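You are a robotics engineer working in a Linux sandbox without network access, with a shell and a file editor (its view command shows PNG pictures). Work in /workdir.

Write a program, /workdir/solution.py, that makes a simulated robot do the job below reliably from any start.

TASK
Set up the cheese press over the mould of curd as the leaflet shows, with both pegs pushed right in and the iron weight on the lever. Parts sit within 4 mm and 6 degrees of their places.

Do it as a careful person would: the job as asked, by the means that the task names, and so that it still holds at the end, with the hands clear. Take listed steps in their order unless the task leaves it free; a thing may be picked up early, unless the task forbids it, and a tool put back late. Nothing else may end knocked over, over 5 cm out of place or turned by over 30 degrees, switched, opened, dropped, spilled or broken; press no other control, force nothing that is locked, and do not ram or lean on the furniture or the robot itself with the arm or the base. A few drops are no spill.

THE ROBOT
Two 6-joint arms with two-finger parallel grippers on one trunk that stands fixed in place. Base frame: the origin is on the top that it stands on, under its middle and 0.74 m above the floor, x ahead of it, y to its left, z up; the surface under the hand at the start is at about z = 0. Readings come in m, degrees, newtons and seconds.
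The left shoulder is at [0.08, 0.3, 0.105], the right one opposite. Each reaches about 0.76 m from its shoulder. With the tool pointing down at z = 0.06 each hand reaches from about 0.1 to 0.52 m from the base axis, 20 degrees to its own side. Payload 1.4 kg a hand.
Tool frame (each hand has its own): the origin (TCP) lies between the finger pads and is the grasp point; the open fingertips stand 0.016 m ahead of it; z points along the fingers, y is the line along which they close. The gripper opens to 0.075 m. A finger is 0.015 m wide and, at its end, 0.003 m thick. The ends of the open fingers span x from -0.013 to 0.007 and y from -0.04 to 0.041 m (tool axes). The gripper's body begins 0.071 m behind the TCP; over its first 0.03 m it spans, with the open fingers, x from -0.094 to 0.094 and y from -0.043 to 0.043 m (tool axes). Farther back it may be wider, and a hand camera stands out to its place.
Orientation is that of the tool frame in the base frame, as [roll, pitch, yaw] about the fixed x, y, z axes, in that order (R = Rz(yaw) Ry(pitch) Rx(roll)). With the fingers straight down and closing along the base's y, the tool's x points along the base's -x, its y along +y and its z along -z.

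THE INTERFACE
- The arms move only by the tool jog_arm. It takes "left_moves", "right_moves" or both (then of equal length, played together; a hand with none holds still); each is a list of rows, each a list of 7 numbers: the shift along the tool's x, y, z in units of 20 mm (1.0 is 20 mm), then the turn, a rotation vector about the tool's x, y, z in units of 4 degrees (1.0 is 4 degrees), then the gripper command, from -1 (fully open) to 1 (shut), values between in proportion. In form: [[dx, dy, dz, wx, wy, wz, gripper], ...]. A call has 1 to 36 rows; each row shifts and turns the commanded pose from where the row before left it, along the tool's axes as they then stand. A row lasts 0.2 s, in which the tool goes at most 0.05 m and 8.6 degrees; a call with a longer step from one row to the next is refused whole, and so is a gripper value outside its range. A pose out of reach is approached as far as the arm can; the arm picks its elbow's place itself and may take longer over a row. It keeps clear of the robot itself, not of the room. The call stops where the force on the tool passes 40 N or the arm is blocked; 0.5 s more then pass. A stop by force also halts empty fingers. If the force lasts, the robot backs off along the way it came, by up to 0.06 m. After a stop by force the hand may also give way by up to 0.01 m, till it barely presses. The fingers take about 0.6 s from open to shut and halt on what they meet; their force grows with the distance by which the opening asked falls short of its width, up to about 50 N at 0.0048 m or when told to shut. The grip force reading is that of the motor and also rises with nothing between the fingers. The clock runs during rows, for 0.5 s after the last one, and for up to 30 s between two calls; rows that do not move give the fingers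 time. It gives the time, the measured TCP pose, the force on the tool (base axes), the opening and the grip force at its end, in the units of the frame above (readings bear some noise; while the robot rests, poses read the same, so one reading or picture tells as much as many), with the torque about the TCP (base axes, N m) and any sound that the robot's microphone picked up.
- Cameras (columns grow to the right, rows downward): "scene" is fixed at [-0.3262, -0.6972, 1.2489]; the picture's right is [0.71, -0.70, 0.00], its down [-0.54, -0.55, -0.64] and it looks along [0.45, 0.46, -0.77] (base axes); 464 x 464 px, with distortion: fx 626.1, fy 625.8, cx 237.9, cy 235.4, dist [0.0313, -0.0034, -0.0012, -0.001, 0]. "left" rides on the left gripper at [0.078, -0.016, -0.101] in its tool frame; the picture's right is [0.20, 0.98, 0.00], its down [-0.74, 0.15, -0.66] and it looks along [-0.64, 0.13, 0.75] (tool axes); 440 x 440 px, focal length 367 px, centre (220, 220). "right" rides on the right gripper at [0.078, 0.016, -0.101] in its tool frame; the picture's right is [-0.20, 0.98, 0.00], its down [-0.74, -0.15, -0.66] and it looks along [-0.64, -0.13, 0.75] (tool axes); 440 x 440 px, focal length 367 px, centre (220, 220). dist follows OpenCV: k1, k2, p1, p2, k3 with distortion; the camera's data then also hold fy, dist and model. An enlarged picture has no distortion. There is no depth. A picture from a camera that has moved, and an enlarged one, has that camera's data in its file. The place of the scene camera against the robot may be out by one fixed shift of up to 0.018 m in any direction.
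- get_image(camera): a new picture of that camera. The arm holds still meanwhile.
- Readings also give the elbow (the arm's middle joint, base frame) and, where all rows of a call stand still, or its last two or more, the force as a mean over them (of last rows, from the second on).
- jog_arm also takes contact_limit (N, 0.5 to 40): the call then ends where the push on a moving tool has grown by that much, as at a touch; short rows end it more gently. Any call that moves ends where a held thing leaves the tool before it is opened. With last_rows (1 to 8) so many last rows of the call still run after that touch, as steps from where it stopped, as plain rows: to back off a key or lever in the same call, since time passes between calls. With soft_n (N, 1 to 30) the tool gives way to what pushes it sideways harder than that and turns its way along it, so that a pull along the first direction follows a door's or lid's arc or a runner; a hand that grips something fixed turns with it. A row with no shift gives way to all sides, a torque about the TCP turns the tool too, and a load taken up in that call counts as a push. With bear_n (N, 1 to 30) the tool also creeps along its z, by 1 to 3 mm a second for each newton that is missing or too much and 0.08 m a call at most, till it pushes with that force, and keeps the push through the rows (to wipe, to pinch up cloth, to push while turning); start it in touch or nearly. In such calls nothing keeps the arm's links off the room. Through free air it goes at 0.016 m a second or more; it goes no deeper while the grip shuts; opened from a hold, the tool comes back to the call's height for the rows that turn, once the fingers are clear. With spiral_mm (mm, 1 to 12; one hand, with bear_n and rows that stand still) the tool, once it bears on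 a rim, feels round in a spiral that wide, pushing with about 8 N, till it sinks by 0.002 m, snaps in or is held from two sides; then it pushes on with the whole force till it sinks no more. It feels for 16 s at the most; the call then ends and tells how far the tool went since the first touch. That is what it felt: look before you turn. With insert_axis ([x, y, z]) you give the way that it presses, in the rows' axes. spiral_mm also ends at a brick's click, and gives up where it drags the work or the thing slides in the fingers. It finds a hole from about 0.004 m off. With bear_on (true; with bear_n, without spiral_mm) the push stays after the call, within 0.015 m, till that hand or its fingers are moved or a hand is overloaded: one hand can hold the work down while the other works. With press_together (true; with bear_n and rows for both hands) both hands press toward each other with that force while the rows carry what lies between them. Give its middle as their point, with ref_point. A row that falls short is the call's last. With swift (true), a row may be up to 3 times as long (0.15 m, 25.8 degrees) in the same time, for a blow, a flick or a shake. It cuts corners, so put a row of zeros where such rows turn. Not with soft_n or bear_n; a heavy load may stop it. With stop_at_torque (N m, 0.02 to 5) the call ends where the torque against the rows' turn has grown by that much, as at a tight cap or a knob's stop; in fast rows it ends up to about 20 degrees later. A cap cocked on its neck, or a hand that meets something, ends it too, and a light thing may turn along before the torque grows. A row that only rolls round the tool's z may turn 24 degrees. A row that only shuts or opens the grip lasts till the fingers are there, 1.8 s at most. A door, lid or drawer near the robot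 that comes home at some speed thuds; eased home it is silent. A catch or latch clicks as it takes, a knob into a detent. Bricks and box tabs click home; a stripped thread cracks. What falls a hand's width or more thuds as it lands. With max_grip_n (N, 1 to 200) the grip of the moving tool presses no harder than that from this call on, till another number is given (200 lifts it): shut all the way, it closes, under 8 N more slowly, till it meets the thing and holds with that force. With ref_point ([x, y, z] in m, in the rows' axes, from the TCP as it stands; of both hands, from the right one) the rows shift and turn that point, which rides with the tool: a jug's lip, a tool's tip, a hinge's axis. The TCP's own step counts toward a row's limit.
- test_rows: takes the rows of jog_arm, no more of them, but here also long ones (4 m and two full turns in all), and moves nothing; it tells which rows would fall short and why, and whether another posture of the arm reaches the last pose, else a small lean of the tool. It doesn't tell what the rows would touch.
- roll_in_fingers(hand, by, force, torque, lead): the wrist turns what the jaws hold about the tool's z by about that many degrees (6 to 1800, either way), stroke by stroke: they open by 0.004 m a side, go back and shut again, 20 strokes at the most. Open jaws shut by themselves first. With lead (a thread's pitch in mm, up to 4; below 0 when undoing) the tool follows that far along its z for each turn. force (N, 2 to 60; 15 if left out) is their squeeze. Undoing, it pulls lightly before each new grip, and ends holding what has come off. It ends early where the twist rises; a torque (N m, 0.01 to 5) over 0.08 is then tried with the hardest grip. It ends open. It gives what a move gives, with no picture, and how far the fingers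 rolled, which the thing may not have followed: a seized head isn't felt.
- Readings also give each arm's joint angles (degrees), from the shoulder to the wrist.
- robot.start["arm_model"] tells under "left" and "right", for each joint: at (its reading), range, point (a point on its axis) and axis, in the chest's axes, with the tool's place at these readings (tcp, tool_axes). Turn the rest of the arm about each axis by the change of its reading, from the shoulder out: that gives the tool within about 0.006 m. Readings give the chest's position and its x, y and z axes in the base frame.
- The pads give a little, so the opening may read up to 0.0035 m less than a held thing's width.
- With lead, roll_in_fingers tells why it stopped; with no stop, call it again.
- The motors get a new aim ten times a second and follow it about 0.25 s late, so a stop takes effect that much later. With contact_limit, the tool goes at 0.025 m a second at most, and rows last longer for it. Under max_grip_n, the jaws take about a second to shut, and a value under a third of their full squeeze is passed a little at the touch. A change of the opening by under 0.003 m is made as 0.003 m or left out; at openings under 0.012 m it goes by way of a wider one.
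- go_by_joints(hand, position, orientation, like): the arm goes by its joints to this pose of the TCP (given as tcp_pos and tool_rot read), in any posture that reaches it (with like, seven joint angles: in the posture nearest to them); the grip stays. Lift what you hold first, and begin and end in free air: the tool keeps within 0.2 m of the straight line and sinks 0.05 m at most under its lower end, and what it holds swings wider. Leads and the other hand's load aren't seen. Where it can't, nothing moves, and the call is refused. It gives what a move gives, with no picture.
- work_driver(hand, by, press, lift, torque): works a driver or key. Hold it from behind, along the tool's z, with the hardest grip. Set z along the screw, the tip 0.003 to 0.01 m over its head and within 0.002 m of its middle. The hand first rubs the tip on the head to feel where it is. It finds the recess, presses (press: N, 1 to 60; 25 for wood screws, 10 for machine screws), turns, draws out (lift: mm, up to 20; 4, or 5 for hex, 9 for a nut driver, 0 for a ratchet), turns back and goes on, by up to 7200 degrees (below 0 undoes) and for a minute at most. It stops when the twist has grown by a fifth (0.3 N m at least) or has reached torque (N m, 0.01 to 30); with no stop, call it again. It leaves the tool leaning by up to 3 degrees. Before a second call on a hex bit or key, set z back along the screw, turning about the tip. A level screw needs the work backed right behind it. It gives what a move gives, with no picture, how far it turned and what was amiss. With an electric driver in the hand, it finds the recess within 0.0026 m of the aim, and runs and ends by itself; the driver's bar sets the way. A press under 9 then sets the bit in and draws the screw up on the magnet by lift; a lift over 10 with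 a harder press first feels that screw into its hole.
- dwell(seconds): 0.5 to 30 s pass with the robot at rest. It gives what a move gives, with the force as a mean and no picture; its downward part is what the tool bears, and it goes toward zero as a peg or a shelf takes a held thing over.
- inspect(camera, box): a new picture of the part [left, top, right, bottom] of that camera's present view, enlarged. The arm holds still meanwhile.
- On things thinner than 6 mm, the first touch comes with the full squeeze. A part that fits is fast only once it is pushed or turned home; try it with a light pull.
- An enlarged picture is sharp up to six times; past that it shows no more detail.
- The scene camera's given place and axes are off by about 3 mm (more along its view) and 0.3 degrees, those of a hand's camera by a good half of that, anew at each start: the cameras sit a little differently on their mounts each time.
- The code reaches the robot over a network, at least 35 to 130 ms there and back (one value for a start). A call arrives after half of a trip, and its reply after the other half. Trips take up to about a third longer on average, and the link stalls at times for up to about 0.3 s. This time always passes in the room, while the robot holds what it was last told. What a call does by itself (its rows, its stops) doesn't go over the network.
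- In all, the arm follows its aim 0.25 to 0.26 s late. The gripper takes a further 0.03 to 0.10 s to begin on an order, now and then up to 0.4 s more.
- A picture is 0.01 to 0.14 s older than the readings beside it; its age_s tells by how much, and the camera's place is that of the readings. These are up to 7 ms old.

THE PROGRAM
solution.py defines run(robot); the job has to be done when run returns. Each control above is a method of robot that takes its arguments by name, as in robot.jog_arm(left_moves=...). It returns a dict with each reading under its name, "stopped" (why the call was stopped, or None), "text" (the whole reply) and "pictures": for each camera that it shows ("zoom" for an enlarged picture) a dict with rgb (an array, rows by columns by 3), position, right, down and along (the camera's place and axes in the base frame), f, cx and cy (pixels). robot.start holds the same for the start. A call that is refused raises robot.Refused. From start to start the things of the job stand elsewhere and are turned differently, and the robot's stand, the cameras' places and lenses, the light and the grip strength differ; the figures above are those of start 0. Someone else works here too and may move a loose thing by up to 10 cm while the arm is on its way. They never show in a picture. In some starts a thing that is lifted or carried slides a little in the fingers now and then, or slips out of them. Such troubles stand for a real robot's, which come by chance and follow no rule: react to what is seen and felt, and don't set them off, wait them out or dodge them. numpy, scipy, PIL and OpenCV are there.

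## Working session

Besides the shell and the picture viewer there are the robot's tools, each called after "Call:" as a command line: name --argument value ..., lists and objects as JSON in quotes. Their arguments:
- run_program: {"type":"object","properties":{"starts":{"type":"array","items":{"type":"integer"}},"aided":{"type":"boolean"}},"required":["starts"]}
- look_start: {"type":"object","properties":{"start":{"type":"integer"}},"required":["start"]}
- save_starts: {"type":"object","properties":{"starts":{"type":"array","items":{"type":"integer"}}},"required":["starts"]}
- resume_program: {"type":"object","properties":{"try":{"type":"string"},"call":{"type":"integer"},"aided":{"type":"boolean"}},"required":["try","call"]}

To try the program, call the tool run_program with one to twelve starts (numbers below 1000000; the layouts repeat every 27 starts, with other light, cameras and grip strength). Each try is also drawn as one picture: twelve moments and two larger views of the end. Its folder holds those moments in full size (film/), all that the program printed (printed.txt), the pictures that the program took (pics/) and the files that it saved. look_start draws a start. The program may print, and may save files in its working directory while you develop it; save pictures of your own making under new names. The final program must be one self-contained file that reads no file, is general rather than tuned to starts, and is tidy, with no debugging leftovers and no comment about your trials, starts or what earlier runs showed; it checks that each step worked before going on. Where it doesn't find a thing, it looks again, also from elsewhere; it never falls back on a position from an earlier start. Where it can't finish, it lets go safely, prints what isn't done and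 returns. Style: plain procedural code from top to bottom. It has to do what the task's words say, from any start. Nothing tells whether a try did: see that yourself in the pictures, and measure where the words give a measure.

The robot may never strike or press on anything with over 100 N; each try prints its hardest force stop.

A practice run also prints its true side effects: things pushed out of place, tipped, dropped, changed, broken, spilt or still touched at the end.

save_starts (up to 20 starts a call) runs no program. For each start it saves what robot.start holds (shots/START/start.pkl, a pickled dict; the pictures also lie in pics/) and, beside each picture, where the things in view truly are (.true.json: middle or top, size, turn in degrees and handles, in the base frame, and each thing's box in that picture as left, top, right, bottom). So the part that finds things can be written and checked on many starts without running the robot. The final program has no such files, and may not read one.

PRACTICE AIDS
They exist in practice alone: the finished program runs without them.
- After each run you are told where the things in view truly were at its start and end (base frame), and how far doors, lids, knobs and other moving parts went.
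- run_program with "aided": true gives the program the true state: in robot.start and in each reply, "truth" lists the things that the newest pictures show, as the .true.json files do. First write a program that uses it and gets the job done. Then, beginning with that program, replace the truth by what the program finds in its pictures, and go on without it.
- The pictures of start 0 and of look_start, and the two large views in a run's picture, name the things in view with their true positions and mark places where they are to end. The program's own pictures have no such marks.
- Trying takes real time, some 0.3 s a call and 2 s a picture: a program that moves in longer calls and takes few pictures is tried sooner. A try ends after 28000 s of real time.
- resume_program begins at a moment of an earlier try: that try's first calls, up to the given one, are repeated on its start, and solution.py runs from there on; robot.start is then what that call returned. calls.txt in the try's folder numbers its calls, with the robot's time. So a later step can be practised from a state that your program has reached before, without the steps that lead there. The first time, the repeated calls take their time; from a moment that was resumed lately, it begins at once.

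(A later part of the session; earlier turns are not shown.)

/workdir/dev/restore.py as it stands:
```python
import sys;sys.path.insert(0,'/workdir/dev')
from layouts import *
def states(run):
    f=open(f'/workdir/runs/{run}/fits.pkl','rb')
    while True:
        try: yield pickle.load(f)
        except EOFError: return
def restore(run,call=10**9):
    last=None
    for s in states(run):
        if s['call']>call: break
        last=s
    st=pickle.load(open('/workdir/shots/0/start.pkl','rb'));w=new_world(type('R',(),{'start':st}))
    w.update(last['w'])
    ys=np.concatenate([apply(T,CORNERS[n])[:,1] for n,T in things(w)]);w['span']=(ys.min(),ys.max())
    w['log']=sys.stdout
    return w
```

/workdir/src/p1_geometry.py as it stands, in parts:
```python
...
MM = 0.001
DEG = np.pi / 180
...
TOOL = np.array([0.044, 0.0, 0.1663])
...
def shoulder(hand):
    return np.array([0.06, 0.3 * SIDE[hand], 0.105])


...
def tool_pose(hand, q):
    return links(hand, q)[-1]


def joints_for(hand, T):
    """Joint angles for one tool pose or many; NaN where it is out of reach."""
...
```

```bash
cd /workdir && export OMP_NUM_THREADS=1 OPENBLAS_NUM_THREADS=1; cat > /tmp/p34b.py <<'EOF'
import sys,time;sys.path.insert(0,'/workdir/dev')
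from restore import *
np.set_printoptions(precision=1,suppress=True,linewidth=170)
w=restore('028_start34',551);del w['log']
q=w['q']['right'];T=tool_pose('right',q)
print(joints_for('right',T)/DEG, (T[:3,3]-T[:3,:3]@TOOL-shoulder('right'))/MM)
EOF
python3 /tmp/p34b.py; awk '$1>700 && $1<860' runs/028_start34/log.txt | grep -a "right" | grep -a -v "  fit\|weigh" | cut -c1-100; grep -n "def joint_room" -B1 -A3 src/p1_geometry.py; grep -n "joint_room" src/*.py | cut -c1-140
```

```text
[-29.2   nan   nan   nan   9.5  74.8] [ 42.1 -23.5 133.9]
 700.8   342 watch right ['mould', 'follower'] 35 1.04 [0.8 0.8 0.8]
 700.8   342 path right 0.04 2
 708.0   342 arrived right [-1.6  3.7 -1.4  3.8 -1.  -7. ]
 708.0   345 path right 0.02 None
 708.0   347 path right 0.02 None
 708.0   349 path right 0.01 None
 708.0   351 path right 0.04 None
 708.0   354 path right 0.02 None
 708.0   356 path right 0.02 None
 708.0   358 path right 0.01 None
 708.0   361 path right 0.04 None
 708.0   363 path right 0.02 None
 708.0   365 path right 0.02 None
 708.0   368 path right 0.01 None
 738.3   370 watch right ['mould', 'follower'] 32 0.91 [0.7 0.7 0.7]
 738.3   373 path right 0.04 None
 738.3   375 path right 0.02 None
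 738.3   377 path right 0.02 None
 738.3   380 path right 0.01 None
 738.3   382 path right 0.04 None
 738.3   384 path right 0.02 None
 738.3   387 path right 0.02 None
 738.3   389 path right 0.01 None
 738.3   391 path right 0.04 None
 738.3   394 path right 0.02 None
 738.3   396 path right 0.02 None
 738.3   399 path right 0.01 None
 772.4   401 watch right ['mould', 'follower'] 30 0.82 [0.5 0.6 0.6]
 772.4   404 path right 0.04 None
 772.4   406 path right 0.02 None
 772.4   408 path right 0.02 None
 772.4   410 path right 0.01 None
 772.4   412 path right 0.04 None
 772.4   414 path right 0.02 None
 772.4   417 path right 0.02 None
 772.4   420 path right 0.01 None
 772.4   422 path right 0.04 None
 772.4   425 path right 0.02 None
 772.4   427 path right 0.02 None
 772.4   430 path right 0.01 None
 806.9   433 watch right ['mould', 'follower'] 35 0.89 [0.6 0.6 0.7]
 806.9   435 path right 0.04 None
 806.9   438 path right 0.02 None
 806.9   441 path right 0.02 None
 806.9   444 path right 0.01 None
 806.9   446 path right 0.04 None
 806.9   449 path right 0.02 None
 806.9   451 path right 0.02 None
 806.9   453 path right 0.01 None
 806.9   456 path right 0.04 None
 806.9   458 path right 0.02 None
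 806.9   461 path right 0.02 None
 806.9   463 path right 0.01 None
 854.9   469 TAKE drilled post right [ -4.8   0.  193.5] [ 0.3  0.  -0.9] 0
159-
160:def joint_room(q):
161-    """How far the joints are from their nearest end."""
162-    return np.nan_to_num(np.minimum(q - LOW, HIGH - q).min(-1), nan=-1.0)
163-
src/p1_geometry.py:160:def joint_room(q):
src/p6_motion.py:74:            if joint_room(w["q"][hand]) < 6 * DEG:
src/p6_motion.py:176:        way += list(q[joint_room(q) > DEG][:1])
src/p6_motion.py:211:    q = q[(joint_room(q) > 8 * DEG) & (T[:, 2, 3] > height)][:700]
src/p7_grasps.py:95:    score = np.minimum((np.minimum(joint_room(q), stretch) - DEG) / (10 * DEG), 1)
```

```bash
cd /workdir && f(){ awk -v a=$2 -v b=$3 '$1>a && $1<b' runs/028_start$1/log.txt | grep -a "drive\|CAUGHT\|LEVEL\|RESULT\|FINISH" | cut -c1-7,14-100; }; f 35 1480 1625 | head -50; echo; f 53 1880 1950 | head -40; echo; f 39 1360 1425 | head -30
```

```text
1487.7 LEVEL [0.6 0.4 7. ] [0.  5.  0.1] [-2.6 -1.8 -0.7]
1491.6 LEVEL [ 0.4  0.  -0.1] [-0.  -0.2 -0.1] [-1.1 -0.7 -0.5]
1496.3 drive [48.2  0.1] 0.5 [ 1.2 -1.6 -0.3] 0.2
1497.6 drive [45.6  2.2] 1.4 [ 2.1 -3.7  0.1] 0.3
1498.6 drive [41.3  1. ] 2.0 [ 2.8 -5.   0.3] 0.1
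1499.8 drive [36.   1.3] 1.7 [ 2.4 -4.4  0.1] 0.3
1501.0 drive [30.7  0.6] 1.6 [ 2.2 -4.1 -0.2] 0.2
1502.2 drive [26.7  0.5] 1.9 [ 2.5 -4.1  0. ] 0.3
1503.3 drive [20.6  0.3] 1.7 [ 2.1 -3.8  0. ] 0.2
1504.3 drive [15.6  0.6] 1.8 [ 2.2 -3.8  0.1] 0.4
1504.3 drive [16.4  0.4] 1.8 [ 2.2 -3.8  0.1] 0.4
1505.6 drive [13.2  0.3] 2.9 [ 3.3 -5.1  0.1] 0.4
1505.6 driven [13.2  0.3]
1505.6 drive [13.2  0.3] 2.9 [ 3.3 -5.1  0.1] 0.4
1505.6 driven [13.2  0.3]
1505.6 drive [13.2  0.3] 2.9 [ 3.3 -5.1  0.1] 0.4
1505.6 driven [13.2  0.3]
1532.4 RESULT short peg [  0.4   1.7 -13.6   4.4   0.6  -0. ] False
1532.4 FINISH short peg 1.0 1
1554.4 drive [14.3  1.2] -0.2 [ 0.1 -0.5 -0. ] 5.4
1556.1 drive [10.2  0.9] -0.7 [-0.4  1.1 -0.4] 0.4
1557.3 drive [7.  0.6] 1.8 [ 2.1 -3.4 -0.3] 0.4
1558.3 drive [5.2 1.1] 3.2 [ 3.5 -4.7 -0.1] 0.7
1558.3 driven [5.2 1.1]
1558.3 drive [5.2 1.1] 3.2 [ 3.5 -4.7 -0.1] 0.7
1558.3 driven [5.2 1.1]
1558.3 drive [5.2 1.1] 3.2 [ 3.5 -4.7 -0.1] 0.7
1558.3 driven [5.2 1.1]
1572.0 RESULT short peg [  0.2   1.2 -12.1   3.9   0.3   0.1] False
1572.0 FINISH short peg 1.0 1
1595.0 drive [12.4  1.2] -0.5 [-0.2  0.3  0. ] 4.1
1596.6 drive [10.   1.2] -1.6 [-1.4  2.9 -0.7] 0.6
1597.8 drive [8. 1.] -0.9 [-0.7  1.9 -0.7] 0.3
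1598.8 drive [6.4 0.1] 0.9 [ 1.2 -1.1 -0.5] 0.2
1599.8 drive [4.6 0.3] 1.2 [ 1.6 -1.8 -0. ] 0.1
1600.8 drive [0.8 0.7] 1.9 [ 2.2 -3.1  0.1] 0.2
1601.8 drive [-2.9  1.1] 1.4 [ 1.6 -1.9  0.2] 0.3
1601.8 driven [-2.9  1.1]
1607.5 RESULT short peg [ 0.1 -0.   1.3  0.3 -0.3 -0. ] True

1880.2 LEVEL [-0.8 -2.  -1.2] [-0.7  0.6  0.7] [ 2.6 -1.9  0.7]
1883.3 LEVEL [-0.7 -1.5 -0.9] [-0.5  0.3  0.2] [6.1 0.4 2.1]
1897.6 drive [47.2  0.3] -2.0 [-0.9  1.3 -0.2] 0.1
1898.9 drive [43.2  1.9] 0.6 [ 2.9 -4.7 -0.1] 0.3
1900.2 drive [38.5  0.8] 1.4 [ 4.  -6.4  0.3] 0.2
1901.4 drive [32.7  0.3] 1.0 [ 3.4 -5.5  0.2] 0.1
1902.7 drive [30.3  0.5] 2.5 [ 5.2 -7.5  0.3] 0.4
1903.7 drive [26.3  0.3] 2.0 [ 4.6 -6.4  0.3] 0.2
1904.8 drive [25.4  1.7] 3.3 [ 6.  -7.5  0.3] 1.1
1904.8 CAUGHT short peg
1921.3 LEVEL [-0.3  3.6 -0.1] [ 0.4 -0.6 -0.5] [ 1.  -2.5  1.3]
1923.4 drive [49.3  1. ] -3.2 [-2.6  4.  -0.2] 0.3
1924.5 drive [46.1  0.7] 0.1 [ 1.9 -3.  -0.1] 0.2
1925.5 drive [40.5  1.5] 0.7 [ 2.8 -4.6  0.2] 0.2
1926.8 drive [35.4  0.4] 1.0 [ 3.2 -5.4  0.3] 0.1
1928.0 drive [31.3  0.3] 2.1 [ 4.5 -7.   0.5] 0.4
1929.1 drive [27.   0.3] 2.4 [ 5.  -7.7  0.3] 0.4
1930.1 drive [25.8  1.5] 3.1 [ 5.6 -7.7 -0.3] 1.0
1930.1 CAUGHT short peg
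1938.6 LEVEL [ 0.5  5.4 -0. ] [ 0.4 -0.6 -1. ] [ 1.  -2.1  1.4]
1941.1 drive [49.1  0.4] -3.1 [-2.6  4.1 -0.3] 0.3
1942.2 drive [44.6  1.5] 0.4 [ 2.3 -4.1 -0.3] 0.1
1943.5 drive [38.9  1. ] 1.3 [ 3.5 -6.1  0.3] 0.1
1944.7 drive [33.8  1.5] 0.8 [ 2.8 -4.7  0. ] 0.1
1946.0 drive [29.1  0.4] 0.8 [ 2.8 -4.8 -0.2] 0.3
1947.2 drive [25.8  0.3] 2.2 [ 4.4 -6.8 -0. ] 0.7
1948.3 drive [24.5  0.7] 4.5 [ 7.2 -9.6  0.2] 0.9
1948.3 CAUGHT short peg

1372.8 LEVEL [ 1.5 -0.3  6. ] [-0.2  4.9  0.1] [ 0.  -0.1 -0.5]
1376.8 LEVEL [-0.5  0.   0.2] [ 0.1 -0.   0. ] [-0.2 -0.5 -0.4]
1378.5 drive [48.6  0.3] -1.0 [-0.8 -0.3  1. ] 0.1
1379.4 drive [45.5  4.3] -0.6 [-0.5 -0.4  1.3] 0.8
1380.6 drive [40.5  4.6] -0.5 [-0.4 -0.5  2.1] 0.8
1381.8 drive [36.7  3. ] 0.2 [ 0.4 -0.2  1.1] 0.9
1382.9 drive [34.5  3.7] 1.1 [ 1.3 -0.6  0.6] 1.1
1383.9 drive [34.1  3.4] 1.2 [ 1.2 -1.   2. ] 1.0
1384.8 drive [33.6  2.7] 1.7 [ 1.6 -1.3  2.5] 0.9
1385.8 drive [33.3  2.2] 2.1 [ 2.  -1.5  2.8] 0.7
1386.8 drive [32.8  1.2] 2.7 [ 2.6 -1.6  2.6] 0.5
1386.8 CAUGHT short peg
1403.8 LEVEL [0.8 0.1 0.3] [ 0.2 -0.1  0.6] [-0.2 -0.4 -0.6]
1413.3 drive [47.4  0.9] -1.1 [-0.9 -0.2  1.4] 0.3
1414.6 drive [43.6  3.5] -0.3 [-0.1 -0.2  1.4] 0.7
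1415.8 drive [38.2  3.8] -0.3 [-0.1 -0.1  1.7] 0.7
1416.9 drive [36.9  4.4] 0.7 [ 0.9 -0.2  1. ] 1.2
1417.9 drive [36.4  4.2] 1.0 [ 1.1 -1.   2.7] 1.2
1418.9 drive [35.8  3.4] 1.3 [ 1.3 -1.1  3.1] 0.9
1419.9 drive [35.2  2.3] 1.7 [ 1.8 -0.9  2.6] 0.6
1420.9 drive [34.9  2. ] 2.8 [ 2.9 -0.8  0.7] 0.5
1420.9 CAUGHT short peg
```

```bash
cd /workdir && ls src && wc -l src/*
```

```text
p1_geometry.py
p2_shapes.py
p3_paths.py
p4_fitting.py
p5_belief.py
p6_motion.py
p7_grasps.py
p8_plans.py
p8b_search.py
p9_job.py
pz_dev.py
   226 src/p1_geometry.py
    71 src/p2_shapes.py
   218 src/p3_paths.py
   243 src/p4_fitting.py
   332 src/p5_belief.py
   241 src/p6_motion.py
   341 src/p7_grasps.py
   253 src/p8_plans.py
   455 src/p8b_search.py
   546 src/p9_job.py
   156 src/pz_dev.py
  3082 total
```

```bash
cd /workdir && cat src/p1_geometry.py && cat src/p3_paths.py
```

```text
import itertools

import cv2
import numpy as np
from scipy.spatial.transform import Rotation

MM = 0.001
DEG = np.pi / 180
UP = np.array([0.0, 0.0, 1.0])
HANDS = ("left", "right")
OTHER = {"left": "right", "right": "left"}


# ---------------------------------------------------------------- poses

def pose(turn=np.eye(3), place=(0, 0, 0)):
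    T = np.eye(4)
    T[:3, :3], T[:3, 3] = turn, place
    return T


def shift(x=0.0, y=0.0, z=0.0):
    return pose(place=(x, y, z))


def spin(axis, angle):
    """Turns about axis 0, 1 or 2, for one angle or an array of them."""
    i, j = (axis + 1) % 3, (axis + 2) % 3
    T = np.zeros(np.shape(angle) + (4, 4))
    T[..., axis, axis] = T[..., 3, 3] = 1
    T[..., i, i] = T[..., j, j] = np.cos(angle)
    T[..., j, i] = np.sin(angle)
    T[..., i, j] = -T[..., j, i]
    return T


def inverse(T):
    back = np.array(T)
    back[..., :3, :3] = np.swapaxes(T[..., :3, :3], -1, -2)
    back[..., :3, 3:] = -back[..., :3, :3] @ T[..., :3, 3:]
    return back


def moved(T, by):
    """The pose or poses T, shifted along the room's axes."""
    return T + np.insert(by, 3, 0, -1)[..., None] * [0, 0, 0, 1]


def apply(T, points):
    return np.asarray(points) @ T[:3, :3].T + T[:3, 3]


def unit(v):
    v = np.asarray(v, float)
    return v / np.maximum(np.linalg.norm(v, axis=-1, keepdims=True), 1e-12)


def axes(z, y, place=(0, 0, 0)):
    """The frame with this z axis and its y axis nearest to the given one."""
    z = unit(z)
    y = unit(y - z * np.dot(y, z))
    return pose(np.stack([np.cross(y, z), y, z], 1), place)


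def from_twist(t):
    return pose(Rotation.from_rotvec(t[3:]).as_matrix(), t[:3])


def to_twist(T):
    return np.r_[T[:3, 3], Rotation.from_matrix(T[:3, :3]).as_rotvec()]


def adjoint(T):
    A = np.kron(np.eye(2), T[:3, :3])
    A[:3, 3:] = np.cross(T[:3, 3], T[:3, :3].T).T
    return A


def gap(A, B):
    """The distance and the angle between two poses."""
    t = to_twist(inverse(A) @ B)
    return np.linalg.norm(t[:3]), np.linalg.norm(t[3:])


def between(A, B, share):
    return A @ from_twist(share * to_twist(inverse(A) @ B))


# ---------------------------------------------------------------- the arms

SIDE = {"left": 1.0, "right": -1.0}
UPPER_ARM, FOREARM, WRIST = 0.264, 0.25225, 0.074
CRANK = 13.76 * DEG
TOOL = np.array([0.044, 0.0, 0.1663])
LOW = np.array([-148, -88, 24, -88, 2, -118]) * DEG
HIGH = np.array([173, 118, 175, 88, 178, 118]) * DEG
OPEN = 0.075
STIFFNESS = np.array([80, 80, 80, 10, 10, 10])
FRICTION = np.array([0.17, 0.28, 0.4, 0.3, 0.4, 0.33]) * DEG


def shoulder(hand):
    return np.array([0.06, 0.3 * SIDE[hand], 0.105])


def links(hand, q):
    """The frames of the six links and of the tool, for one posture or many."""
    s = SIDE[hand]
    q = np.moveaxis(np.asarray(q), -1, 0)
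    steps = (shift(*shoulder(hand)) @ spin(2, -s * q[0]),
             shift(x=0.02) @ spin(1, q[1]),
             shift(z=UPPER_ARM) @ spin(1, q[2]),
             shift(-FOREARM * np.sin(CRANK), 0, FOREARM * np.cos(CRANK)) @ spin(1, q[3]),
             shift(z=WRIST) @ spin(0, -s * (q[4] - np.pi / 2)),
             spin(2, -s * q[5]),
             shift(*TOOL))
    return list(itertools.accumulate(steps, np.matmul))


def tool_pose(hand, q):
    return links(hand, q)[-1]


def joints_for(hand, T):
    """Joint angles for one tool pose or many; NaN where it is out of reach."""
    s = SIDE[hand]
    x, y, z = np.moveaxis(T[..., :3, 3] - T[..., :3, :3] @ TOOL - shoulder(hand), -1, 0)
    bearing = np.arctan2(y, x)
    L = spin(2, -bearing) @ T
    pitch = (np.arctan2(L[..., 0, 2], L[..., 2, 2]) + 1.0) % (2 * np.pi) - 1.0
    L = spin(1, -pitch) @ L
    swing = np.arctan2(-L[..., 1, 2], L[..., 2, 2])
    L = spin(0, -swing) @ L
    roll = np.arctan2(L[..., 1, 0], L[..., 0, 0])
    out = np.hypot(x, y) - 0.02 - WRIST * np.sin(pitch)
    up = z - WRIST * np.cos(pitch)
    c = (out ** 2 + up ** 2 - UPPER_ARM ** 2 - FOREARM ** 2) / (2 * UPPER_ARM * FOREARM)
    bend = np.arccos(np.where((abs(c) <= 1) & (np.hypot(x, y) > 0.05), c, np.nan))
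    lean = np.arctan2(out, up) - np.arctan2(FOREARM * np.sin(bend), UPPER_ARM + FOREARM * c)
    elbow = bend + CRANK
    return np.stack([-s * bearing, lean, elbow, pitch - lean - elbow,
                     np.pi / 2 - s * swing, -s * roll], -1)


def joint_lines(hand, frames):
    """The directions of the six joints' axes and a point on each."""
    s = SIDE[hand]
    ways = [sign * F[..., :3, axis] for F, axis, sign in
            zip(frames, (2, 1, 1, 1, 0, 2), (-s, 1, 1, 1, -s, -s))]
    return np.stack(ways, -2), np.stack([F[..., :3, 3] for F in frames[:6]], -2)


def torques(hand, frames, point, force):
    """The joint torques of a force (room axes) at a point (tool axes)."""
    ways, pivots = joint_lines(hand, frames)
    at = frames[-1][..., :3, :] @ np.r_[point, 1]
    return (np.cross(at[..., None, :] - pivots, force) * ways).sum(-1)


def joint_room(q):
    """How far the joints are from their nearest end."""
    return np.nan_to_num(np.minimum(q - LOW, HIGH - q).min(-1), nan=-1.0)


# ---------------------------------------------------------------- convex solids

def loft(rings, stuff=None, cuts=(), at=np.eye(4), smooth=False):
    """A convex solid through a stack of outlines, less the solids in cuts."""
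    V = apply(at, np.array(rings, float) * MM)
    nxt = np.roll(V, -1, 1)
    sides = unit(np.cross(nxt[1:] - V[:-1], V[1:] - nxt[:-1]))
    caps = unit(np.cross(V[[0, -1]], nxt[[0, -1]]).sum(1)) * [[-1], [1]]
    normals = np.vstack([sides.reshape(-1, 3), caps])
    anchors = np.vstack([V[:-1].reshape(-1, 3), V[[0, -1], 0]])
    faces = np.concatenate([np.broadcast_to(caps[0], V[:1].shape), sides,
                            np.broadcast_to(caps[1], V[:1].shape)])
    around = np.stack([V, nxt, faces[:-1], faces[1:]], 2).reshape(-1, 4, 3)
    along = np.stack([V[:-1], V[1:], np.roll(sides, 1, 1), sides], 2).reshape(-1, 4, 3)
    own = np.reshape(rings, (-1, 3)) * MM
    low, high = own.min(0), own.max(0)
    frame = at @ shift(*(low + high) / 2)
    return {"normals": normals, "offsets": (normals * anchors).sum(1), "stuff": stuff,
            "edges": np.vstack([around, along]), "cuts": cuts, "corners": V.reshape(-1, 3),
            "frame": frame, "middle": frame[:3, 3], "half": (high - low) / 2, "round": smooth}


def block(x, y, levels, *rest, **more):
    """A stack of rectangles (z, length, width) about (x, y); all in mm."""
    signs = ((-1, -1), (1, -1), (1, 1), (-1, 1))
    return loft([[(x + i * a / 2, y + j * b / 2, z) for i, j in signs] for z, a, b in levels],
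                *rest, **more)


def box(x, y, z0, z1, length, width, *rest, **more):
    return block(x, y, [(z0, length, width), (z1, length, width)], *rest, **more)


def lathe(x, y, levels, *rest, **more):
    """A stack of circles (z, diameter) about (x, y); all in mm."""
    count = 40 if levels[0][1] > 40 else 16
    turn = np.arange(count) * 2 * np.pi / count
    scale = 1 / (1 + np.cos(np.pi / count))
    return loft([[(x + d * scale * np.cos(a), y + d * scale * np.sin(a), z) for a in turn]
                 for z, d in levels], *rest, smooth=True, **more)


def bore(x, z, length, diameter):
    """A round hole along y."""
    return lathe(0, 0, [(-length / 2, diameter), (length / 2, diameter)],
                 at=shift(x * MM, 0, z * MM) @ spin(0, -np.pi / 2))


def crossing(solid, origin, rays):
    """Where rays from one origin enter and leave a convex solid."""
    slope = rays @ solid["normals"].T
    slope[abs(slope) < 1e-12] = 1e-12
    t = (solid["offsets"] - solid["normals"] @ origin) / slope
    return np.where(slope < 0, t, -np.inf).max(1), np.where(slope > 0, t, np.inf).min(1)


def first_hit(solid, origin, rays):
    enter, leave = crossing(solid, origin, rays)
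    for cut in solid["cuts"]:
        a, b = crossing(cut, origin, rays)
        enter = np.where((a < enter + 1e-5) & (b > enter), b, enter)
    return np.where((enter < leave - 1e-5) & (enter > 0), enter, np.inf)
# ---------------------------------------------------------------- keeping clear

def row_of_balls(a, b, count):
    return np.linspace(a, b, count) * MM


FINGER_BALLS = np.array([(0, 1.5, 12, 4), (2, 3, 2, 5), (-9, 3, 1, 5), (1, 4, -10, 6),
                         (-12, 4, -11, 7), (-23, 4, -13, 6), (-1, 6, -24, 8), (-18, 6, -25, 9),
                         (-36, 6, -27, 8), (-4, 10, -42, 12), (-28, 10, -42, 12),
                         (-52, 10, -44, 12), (-4, 11, -60, 13), (-30, 11, -60, 13),
                         (-58, 11, -58, 13), (-82, 11, -58, 14)]) * MM
LINK_BALLS = {1: row_of_balls((0, 0, 40, 45), (0, 0, 264, 50), 6),
              2: row_of_balls((-55, 0, 10, 45), (-60, 0, 245, 42), 7),
              3: np.array([(-40, 0, 35, 42), (-62, 0, 74, 40), (0, 0, 45, 38)]) * MM}
TRUNK_BALLS = np.vstack([row_of_balls((0, 0, 30, 60), (-150, 0, 520, 40), 9),
                         row_of_balls((-150, 0, 580, 40), (-100, 0, 800, 80), 4)])
WALL, TALLEST, BORDER = 0.73, 0.25, 0.22
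LEVERS = np.array([0.5, 0.5, 0.4, 0.3, 0.25, 0.15])


def hand_balls(hand, opening):
    """Balls (x, y, z, radius) that fill the gripper, in the tool's frame; fingers first."""
    finger = FINGER_BALLS + [0, opening / 2, 0, 0]
    body = [(x, y, -70, 15) for x in (-80, -56, -32, -8) for y in (-30, 0, 30)]
    camera = [(85, -17 * SIDE[hand], -109, 20), (-84, 0, -92, 16)]
    return np.vstack([np.stack([finger, finger * [1, -1, 1, 1]], 1).reshape(-1, 4),
                      np.array(body + camera) * MM,
                      row_of_balls((-44, 0, -95, 32), (-44, 0, -170, 34), 4),
                      row_of_balls((0, -6 * SIDE[hand], -112, 10),
                                   (60, -14 * SIDE[hand], -112, 10), 4)])


def closing_balls(hand, opening, width):
    """The open gripper, and the ends of its fingers when they have closed."""
    return np.vstack([hand_balls(hand, opening), hand_balls(hand, width)[:18]])


# The nearer to the fingertips, the less room a ball of the hand needs at a grasp.
NIMBLE = np.repeat([4.0, 2.0, 1.0, 4.0, 2.0], [6, 12, 36, 6, 12])


def part_balls(name):
    balls = []
    for solid in SHAPES[name]:
        half = solid["half"]
        radius = np.clip(half.min(), 0.004, 0.018 if solid["round"] else 0.012)
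        grid = np.array(list(itertools.product(*[
            np.linspace(-h, h, int(np.ceil(h / radius / 0.9)) + 1)
            for h in np.maximum(half - radius, 0)])))
        if solid["round"] and half[0] > radius:
            reach = np.maximum(np.hypot(grid[:, 0], grid[:, 1]), half[0] - radius)
            grid[:, :2] *= ((half[0] - radius) / reach)[:, None]
        balls.append(np.c_[grid + solid["middle"], np.full(len(grid), radius)])
    return np.vstack(balls)


def placed(frames, balls):
    centres = balls[..., :3] @ np.swapaxes(frames[..., :3, :3], -1, -2) + frames[..., None, :3, 3]
    return np.concatenate([centres, np.broadcast_to(balls[..., 3:], centres[..., :1].shape)], -1)


def arm_balls(frames):
    return np.concatenate([placed(frames[k], LINK_BALLS[k]) for k in LINK_BALLS], -2)


def stand_balls(hand):
    y = 300 * SIDE[hand]
    return np.vstack([row_of_balls((60, y - 66, 15, 58), (60, y + 66, 15, 58), 5),
                      row_of_balls((64, y, 60, 55), (69, y, 105, 60), 2)])


def obstacles(things):
    """Boxes and upright cylinders round the solids of the (name, pose) pairs."""
    solids = [(solid, T) for name, T in things for solid in OUTLINES[name]]
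    frames = [inverse(T @ solid["frame"])[:3] for solid, T in solids]
    return frames, [solid["half"] for solid, _ in solids], [solid["round"] for solid, _ in solids]


def room_to_things(balls, boxes, nimble=1.0):
    """The least distance from each set of balls to the obstacles, up to 0.1 m."""
    least = np.full(len(balls), 0.1)
    low = (balls[..., :3] - balls[..., 3:]).min(1)
    high = (balls[..., :3] + balls[..., 3:]).max(1)
    for frame, half, is_round in zip(*boxes):
        middle, extent = -frame[:, :3].T @ frame[:, 3], abs(frame[:, :3].T) @ half
        apart = np.maximum(low - middle - extent, middle - extent - high).max(1)
        near = apart < np.minimum(least, 0.06)
        if near.any():
            p = abs(balls[near, :, :3] @ frame[:, :3].T + frame[:, 3])
            if is_round:
                p[..., 0], p[..., 1] = np.hypot(p[..., 0], p[..., 1]), 0
            p = np.maximum(p - half, 0)
            distance = np.sqrt(np.einsum("ijk,ijk->ij", p, p)) - balls[near, :, 3]
            least[near] = np.minimum(least[near], (distance * nimble).min(1))
    return least


def room_between(a, b):
    """The least distance between two sets of balls."""
    square = ((a[..., :3] ** 2).sum(-1)[..., None] + (b[..., :3] ** 2).sum(-1)[..., None, :]
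              - 2 * a[..., :3] @ np.swapaxes(b[..., :3], -1, -2))
    return (np.sqrt(abs(square)) - a[..., 3:] - b[..., None, :, 3]).min((-1, -2))


def body_balls(w, hand, q):
    """The balls of an arm, its hand and what it holds."""
    T, frames = arm_pose(w, hand, q)
    return np.concatenate([arm_balls(frames), placed(T, laden_balls(w, hand))], -2)


def laden_balls(w, hand):
    balls, name = hand_balls(hand, w["opening"][hand]), w["held"][hand]
    if name and w["frames"][name][0] == hand:
        return np.vstack([balls, placed(w["frames"][name][1], part_balls(name))])
    return balls


def space_for(w, hand, *but, alone=False):
    """What a hand has to keep clear of; alone leaves out the other arm."""
    other = OTHER[hand]
    robot = [TRUNK_BALLS, stand_balls(other) + (0, 0, 0, 0.018)]
    if not alone:
        robot.append(body_balls(w, other, w["q"][other]))
    return {"w": w, "hand": hand, "balls": laden_balls(w, hand), "robot": np.vstack(robot),
            "boxes": obstacles(things(w, w["held"][hand], *but)), "nimble": 1.0}


def room(space, q):
    """The free distance round the arm, its hand and its load, for many postures."""
    w, hand = space["w"], space["hand"]
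    T, frames = arm_pose(w, hand, np.nan_to_num(q))
    arm, tool = arm_balls(frames), placed(T @ w["frames"][hand][1], space["balls"])
    robot = np.minimum.reduce([room_between(tool, space["robot"]) - 0.005,
                               room_between(arm[:, 2:], space["robot"]) - 0.005,
                               room_between(tool, stand_balls(hand)),
                               room_between(tool, arm[:, :9])])
    floor = ((tool[..., 2] - tool[..., 3]) * space["nimble"]).min(1)
    wall = WALL - (tool[..., 0] + tool[..., 3]).max(1)
    inside = np.minimum(tool[..., 1] - w["span"][0], w["span"][1] - tool[..., 1]) + BORDER
    wall = np.minimum(wall, (np.maximum(inside, tool[..., 2] - TALLEST) - tool[..., 3]).min(1))
    floor = np.minimum(floor, (arm[:, 6:, 2] - arm[:, 6:, 3]).min(1)) - w["floor"]
    return np.minimum.reduce([room_to_things(tool, space["boxes"], space["nimble"]), robot, floor,
                              wall, room_to_things(arm, space["boxes"]) - 0.005])


def fine_steps(a, b, step):
    count = int(np.linalg.norm((b - a) * LEVERS) / step) + 2
    return np.linspace(a, b, count)


def find_path(space, start, goal, wanted, upright=None):
    """A list of postures from start to goal that keeps clear, or None."""
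    hand, rng = space["hand"], space["w"]["rng"]
    ends = np.array([start, goal])
    at_ends = room(space, ends)

    def passable(a, b):
        q = fine_steps(a, b, 0.018)
        away = np.linalg.norm((q[:, None] - ends) * LEVERS, axis=2)
        need = np.minimum(wanted, (at_ends - 0.002 + 0.2 * away).min(1))
        T = tool_pose(hand, q)
        good = abs(np.nan_to_num(joints_for(hand, T), nan=9) - q).max(1) < 0.01
        if upright is not None:
            good &= (T[:, :3, :3] @ upright)[:, 2] > np.cos(20 * DEG)
        return good.all() and (room(space, q) >= need).all()

    def length(*postures):
        q = np.vstack([np.linspace(a, b, 8) for a, b in zip(postures, postures[1:])])
        return np.linalg.norm(np.diff(np.c_[tool_pose(hand, q)[:, :3, 3], 0.3 * q * LEVERS], axis=0), axis=1).sum()

    def sample(attempt):
        if attempt % 4 == 3 and upright is None:
            return rng.uniform(LOW, HIGH) * [0.7, 0.8, 1, 1, 1, 1]
        tree = trees[rng.integers(2)]
        q = tree[rng.integers(len(tree))][0]
        toward = ends[rng.integers(2)] - q
        q = q + rng.uniform() ** 2 * toward + rng.normal(0, 0.25 * rng.uniform(), 6)
        back, up = rng.uniform(0, 0.15) * np.array([0.6, 0] if attempt % 4 == 1 else [0, 1])
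        T = moved(tool_pose(hand, q) @ shift(z=-back), up * UP)
        if upright is not None:
            T[:3, :3] = Rotation.from_rotvec(np.cross(T[:3, :3] @ upright, UP)).as_matrix() @ T[:3, :3]
        higher = joints_for(hand, T)
        return q if np.isnan(higher).any() else higher

    path = [start, goal] if passable(start, goal) else None
    trees = [[(start, None)], [(goal, None)]]
    for attempt in range(0 if path else 400):
        q = np.clip(sample(attempt), LOW + 0.06, HIGH - 0.06)
        if room(space, q[None])[0] < wanted / 2:
            continue
        joined = []
        for tree in trees:
            nodes = np.array([node for node, _ in tree])
            for k in np.argsort(np.linalg.norm((nodes - q) * LEVERS, axis=1))[:2]:
                if passable(nodes[k], q):
                    tree.append((q, tree[k]))
                    joined.append(tree[-1])
                    break
        if len(joined) == 2:
            halves = [[], []]
            for half, node in zip(halves, joined):
                while node:
                    half.append(node[0])
                    node = node[1]
            path = halves[0][::-1] + halves[1][1:]
            break
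    for _ in range(12 if path and len(path) > 2 else 0):
        i, j = sorted(rng.choice(len(path), 2, replace=False))
        if j > i + 1 and passable(path[i], path[j]):
            path = path[:i + 1] + path[j:]
    for _ in range(20 * (len(path) - 2) if path and space["w"]["held"][hand] else 0):
        k = rng.integers(1, len(path) - 1)
        straight = path[k - 1] + rng.uniform() * (path[k + 1] - path[k - 1])
        q = path[k] + rng.uniform(0, 0.7, 6) * (straight - path[k])
        if length(path[k - 1], q, path[k + 1]) < length(*path[k - 1:k + 2]) and (
                passable(path[k - 1], q) and passable(q, path[k + 1])):
            path[k] = q
    return path
```

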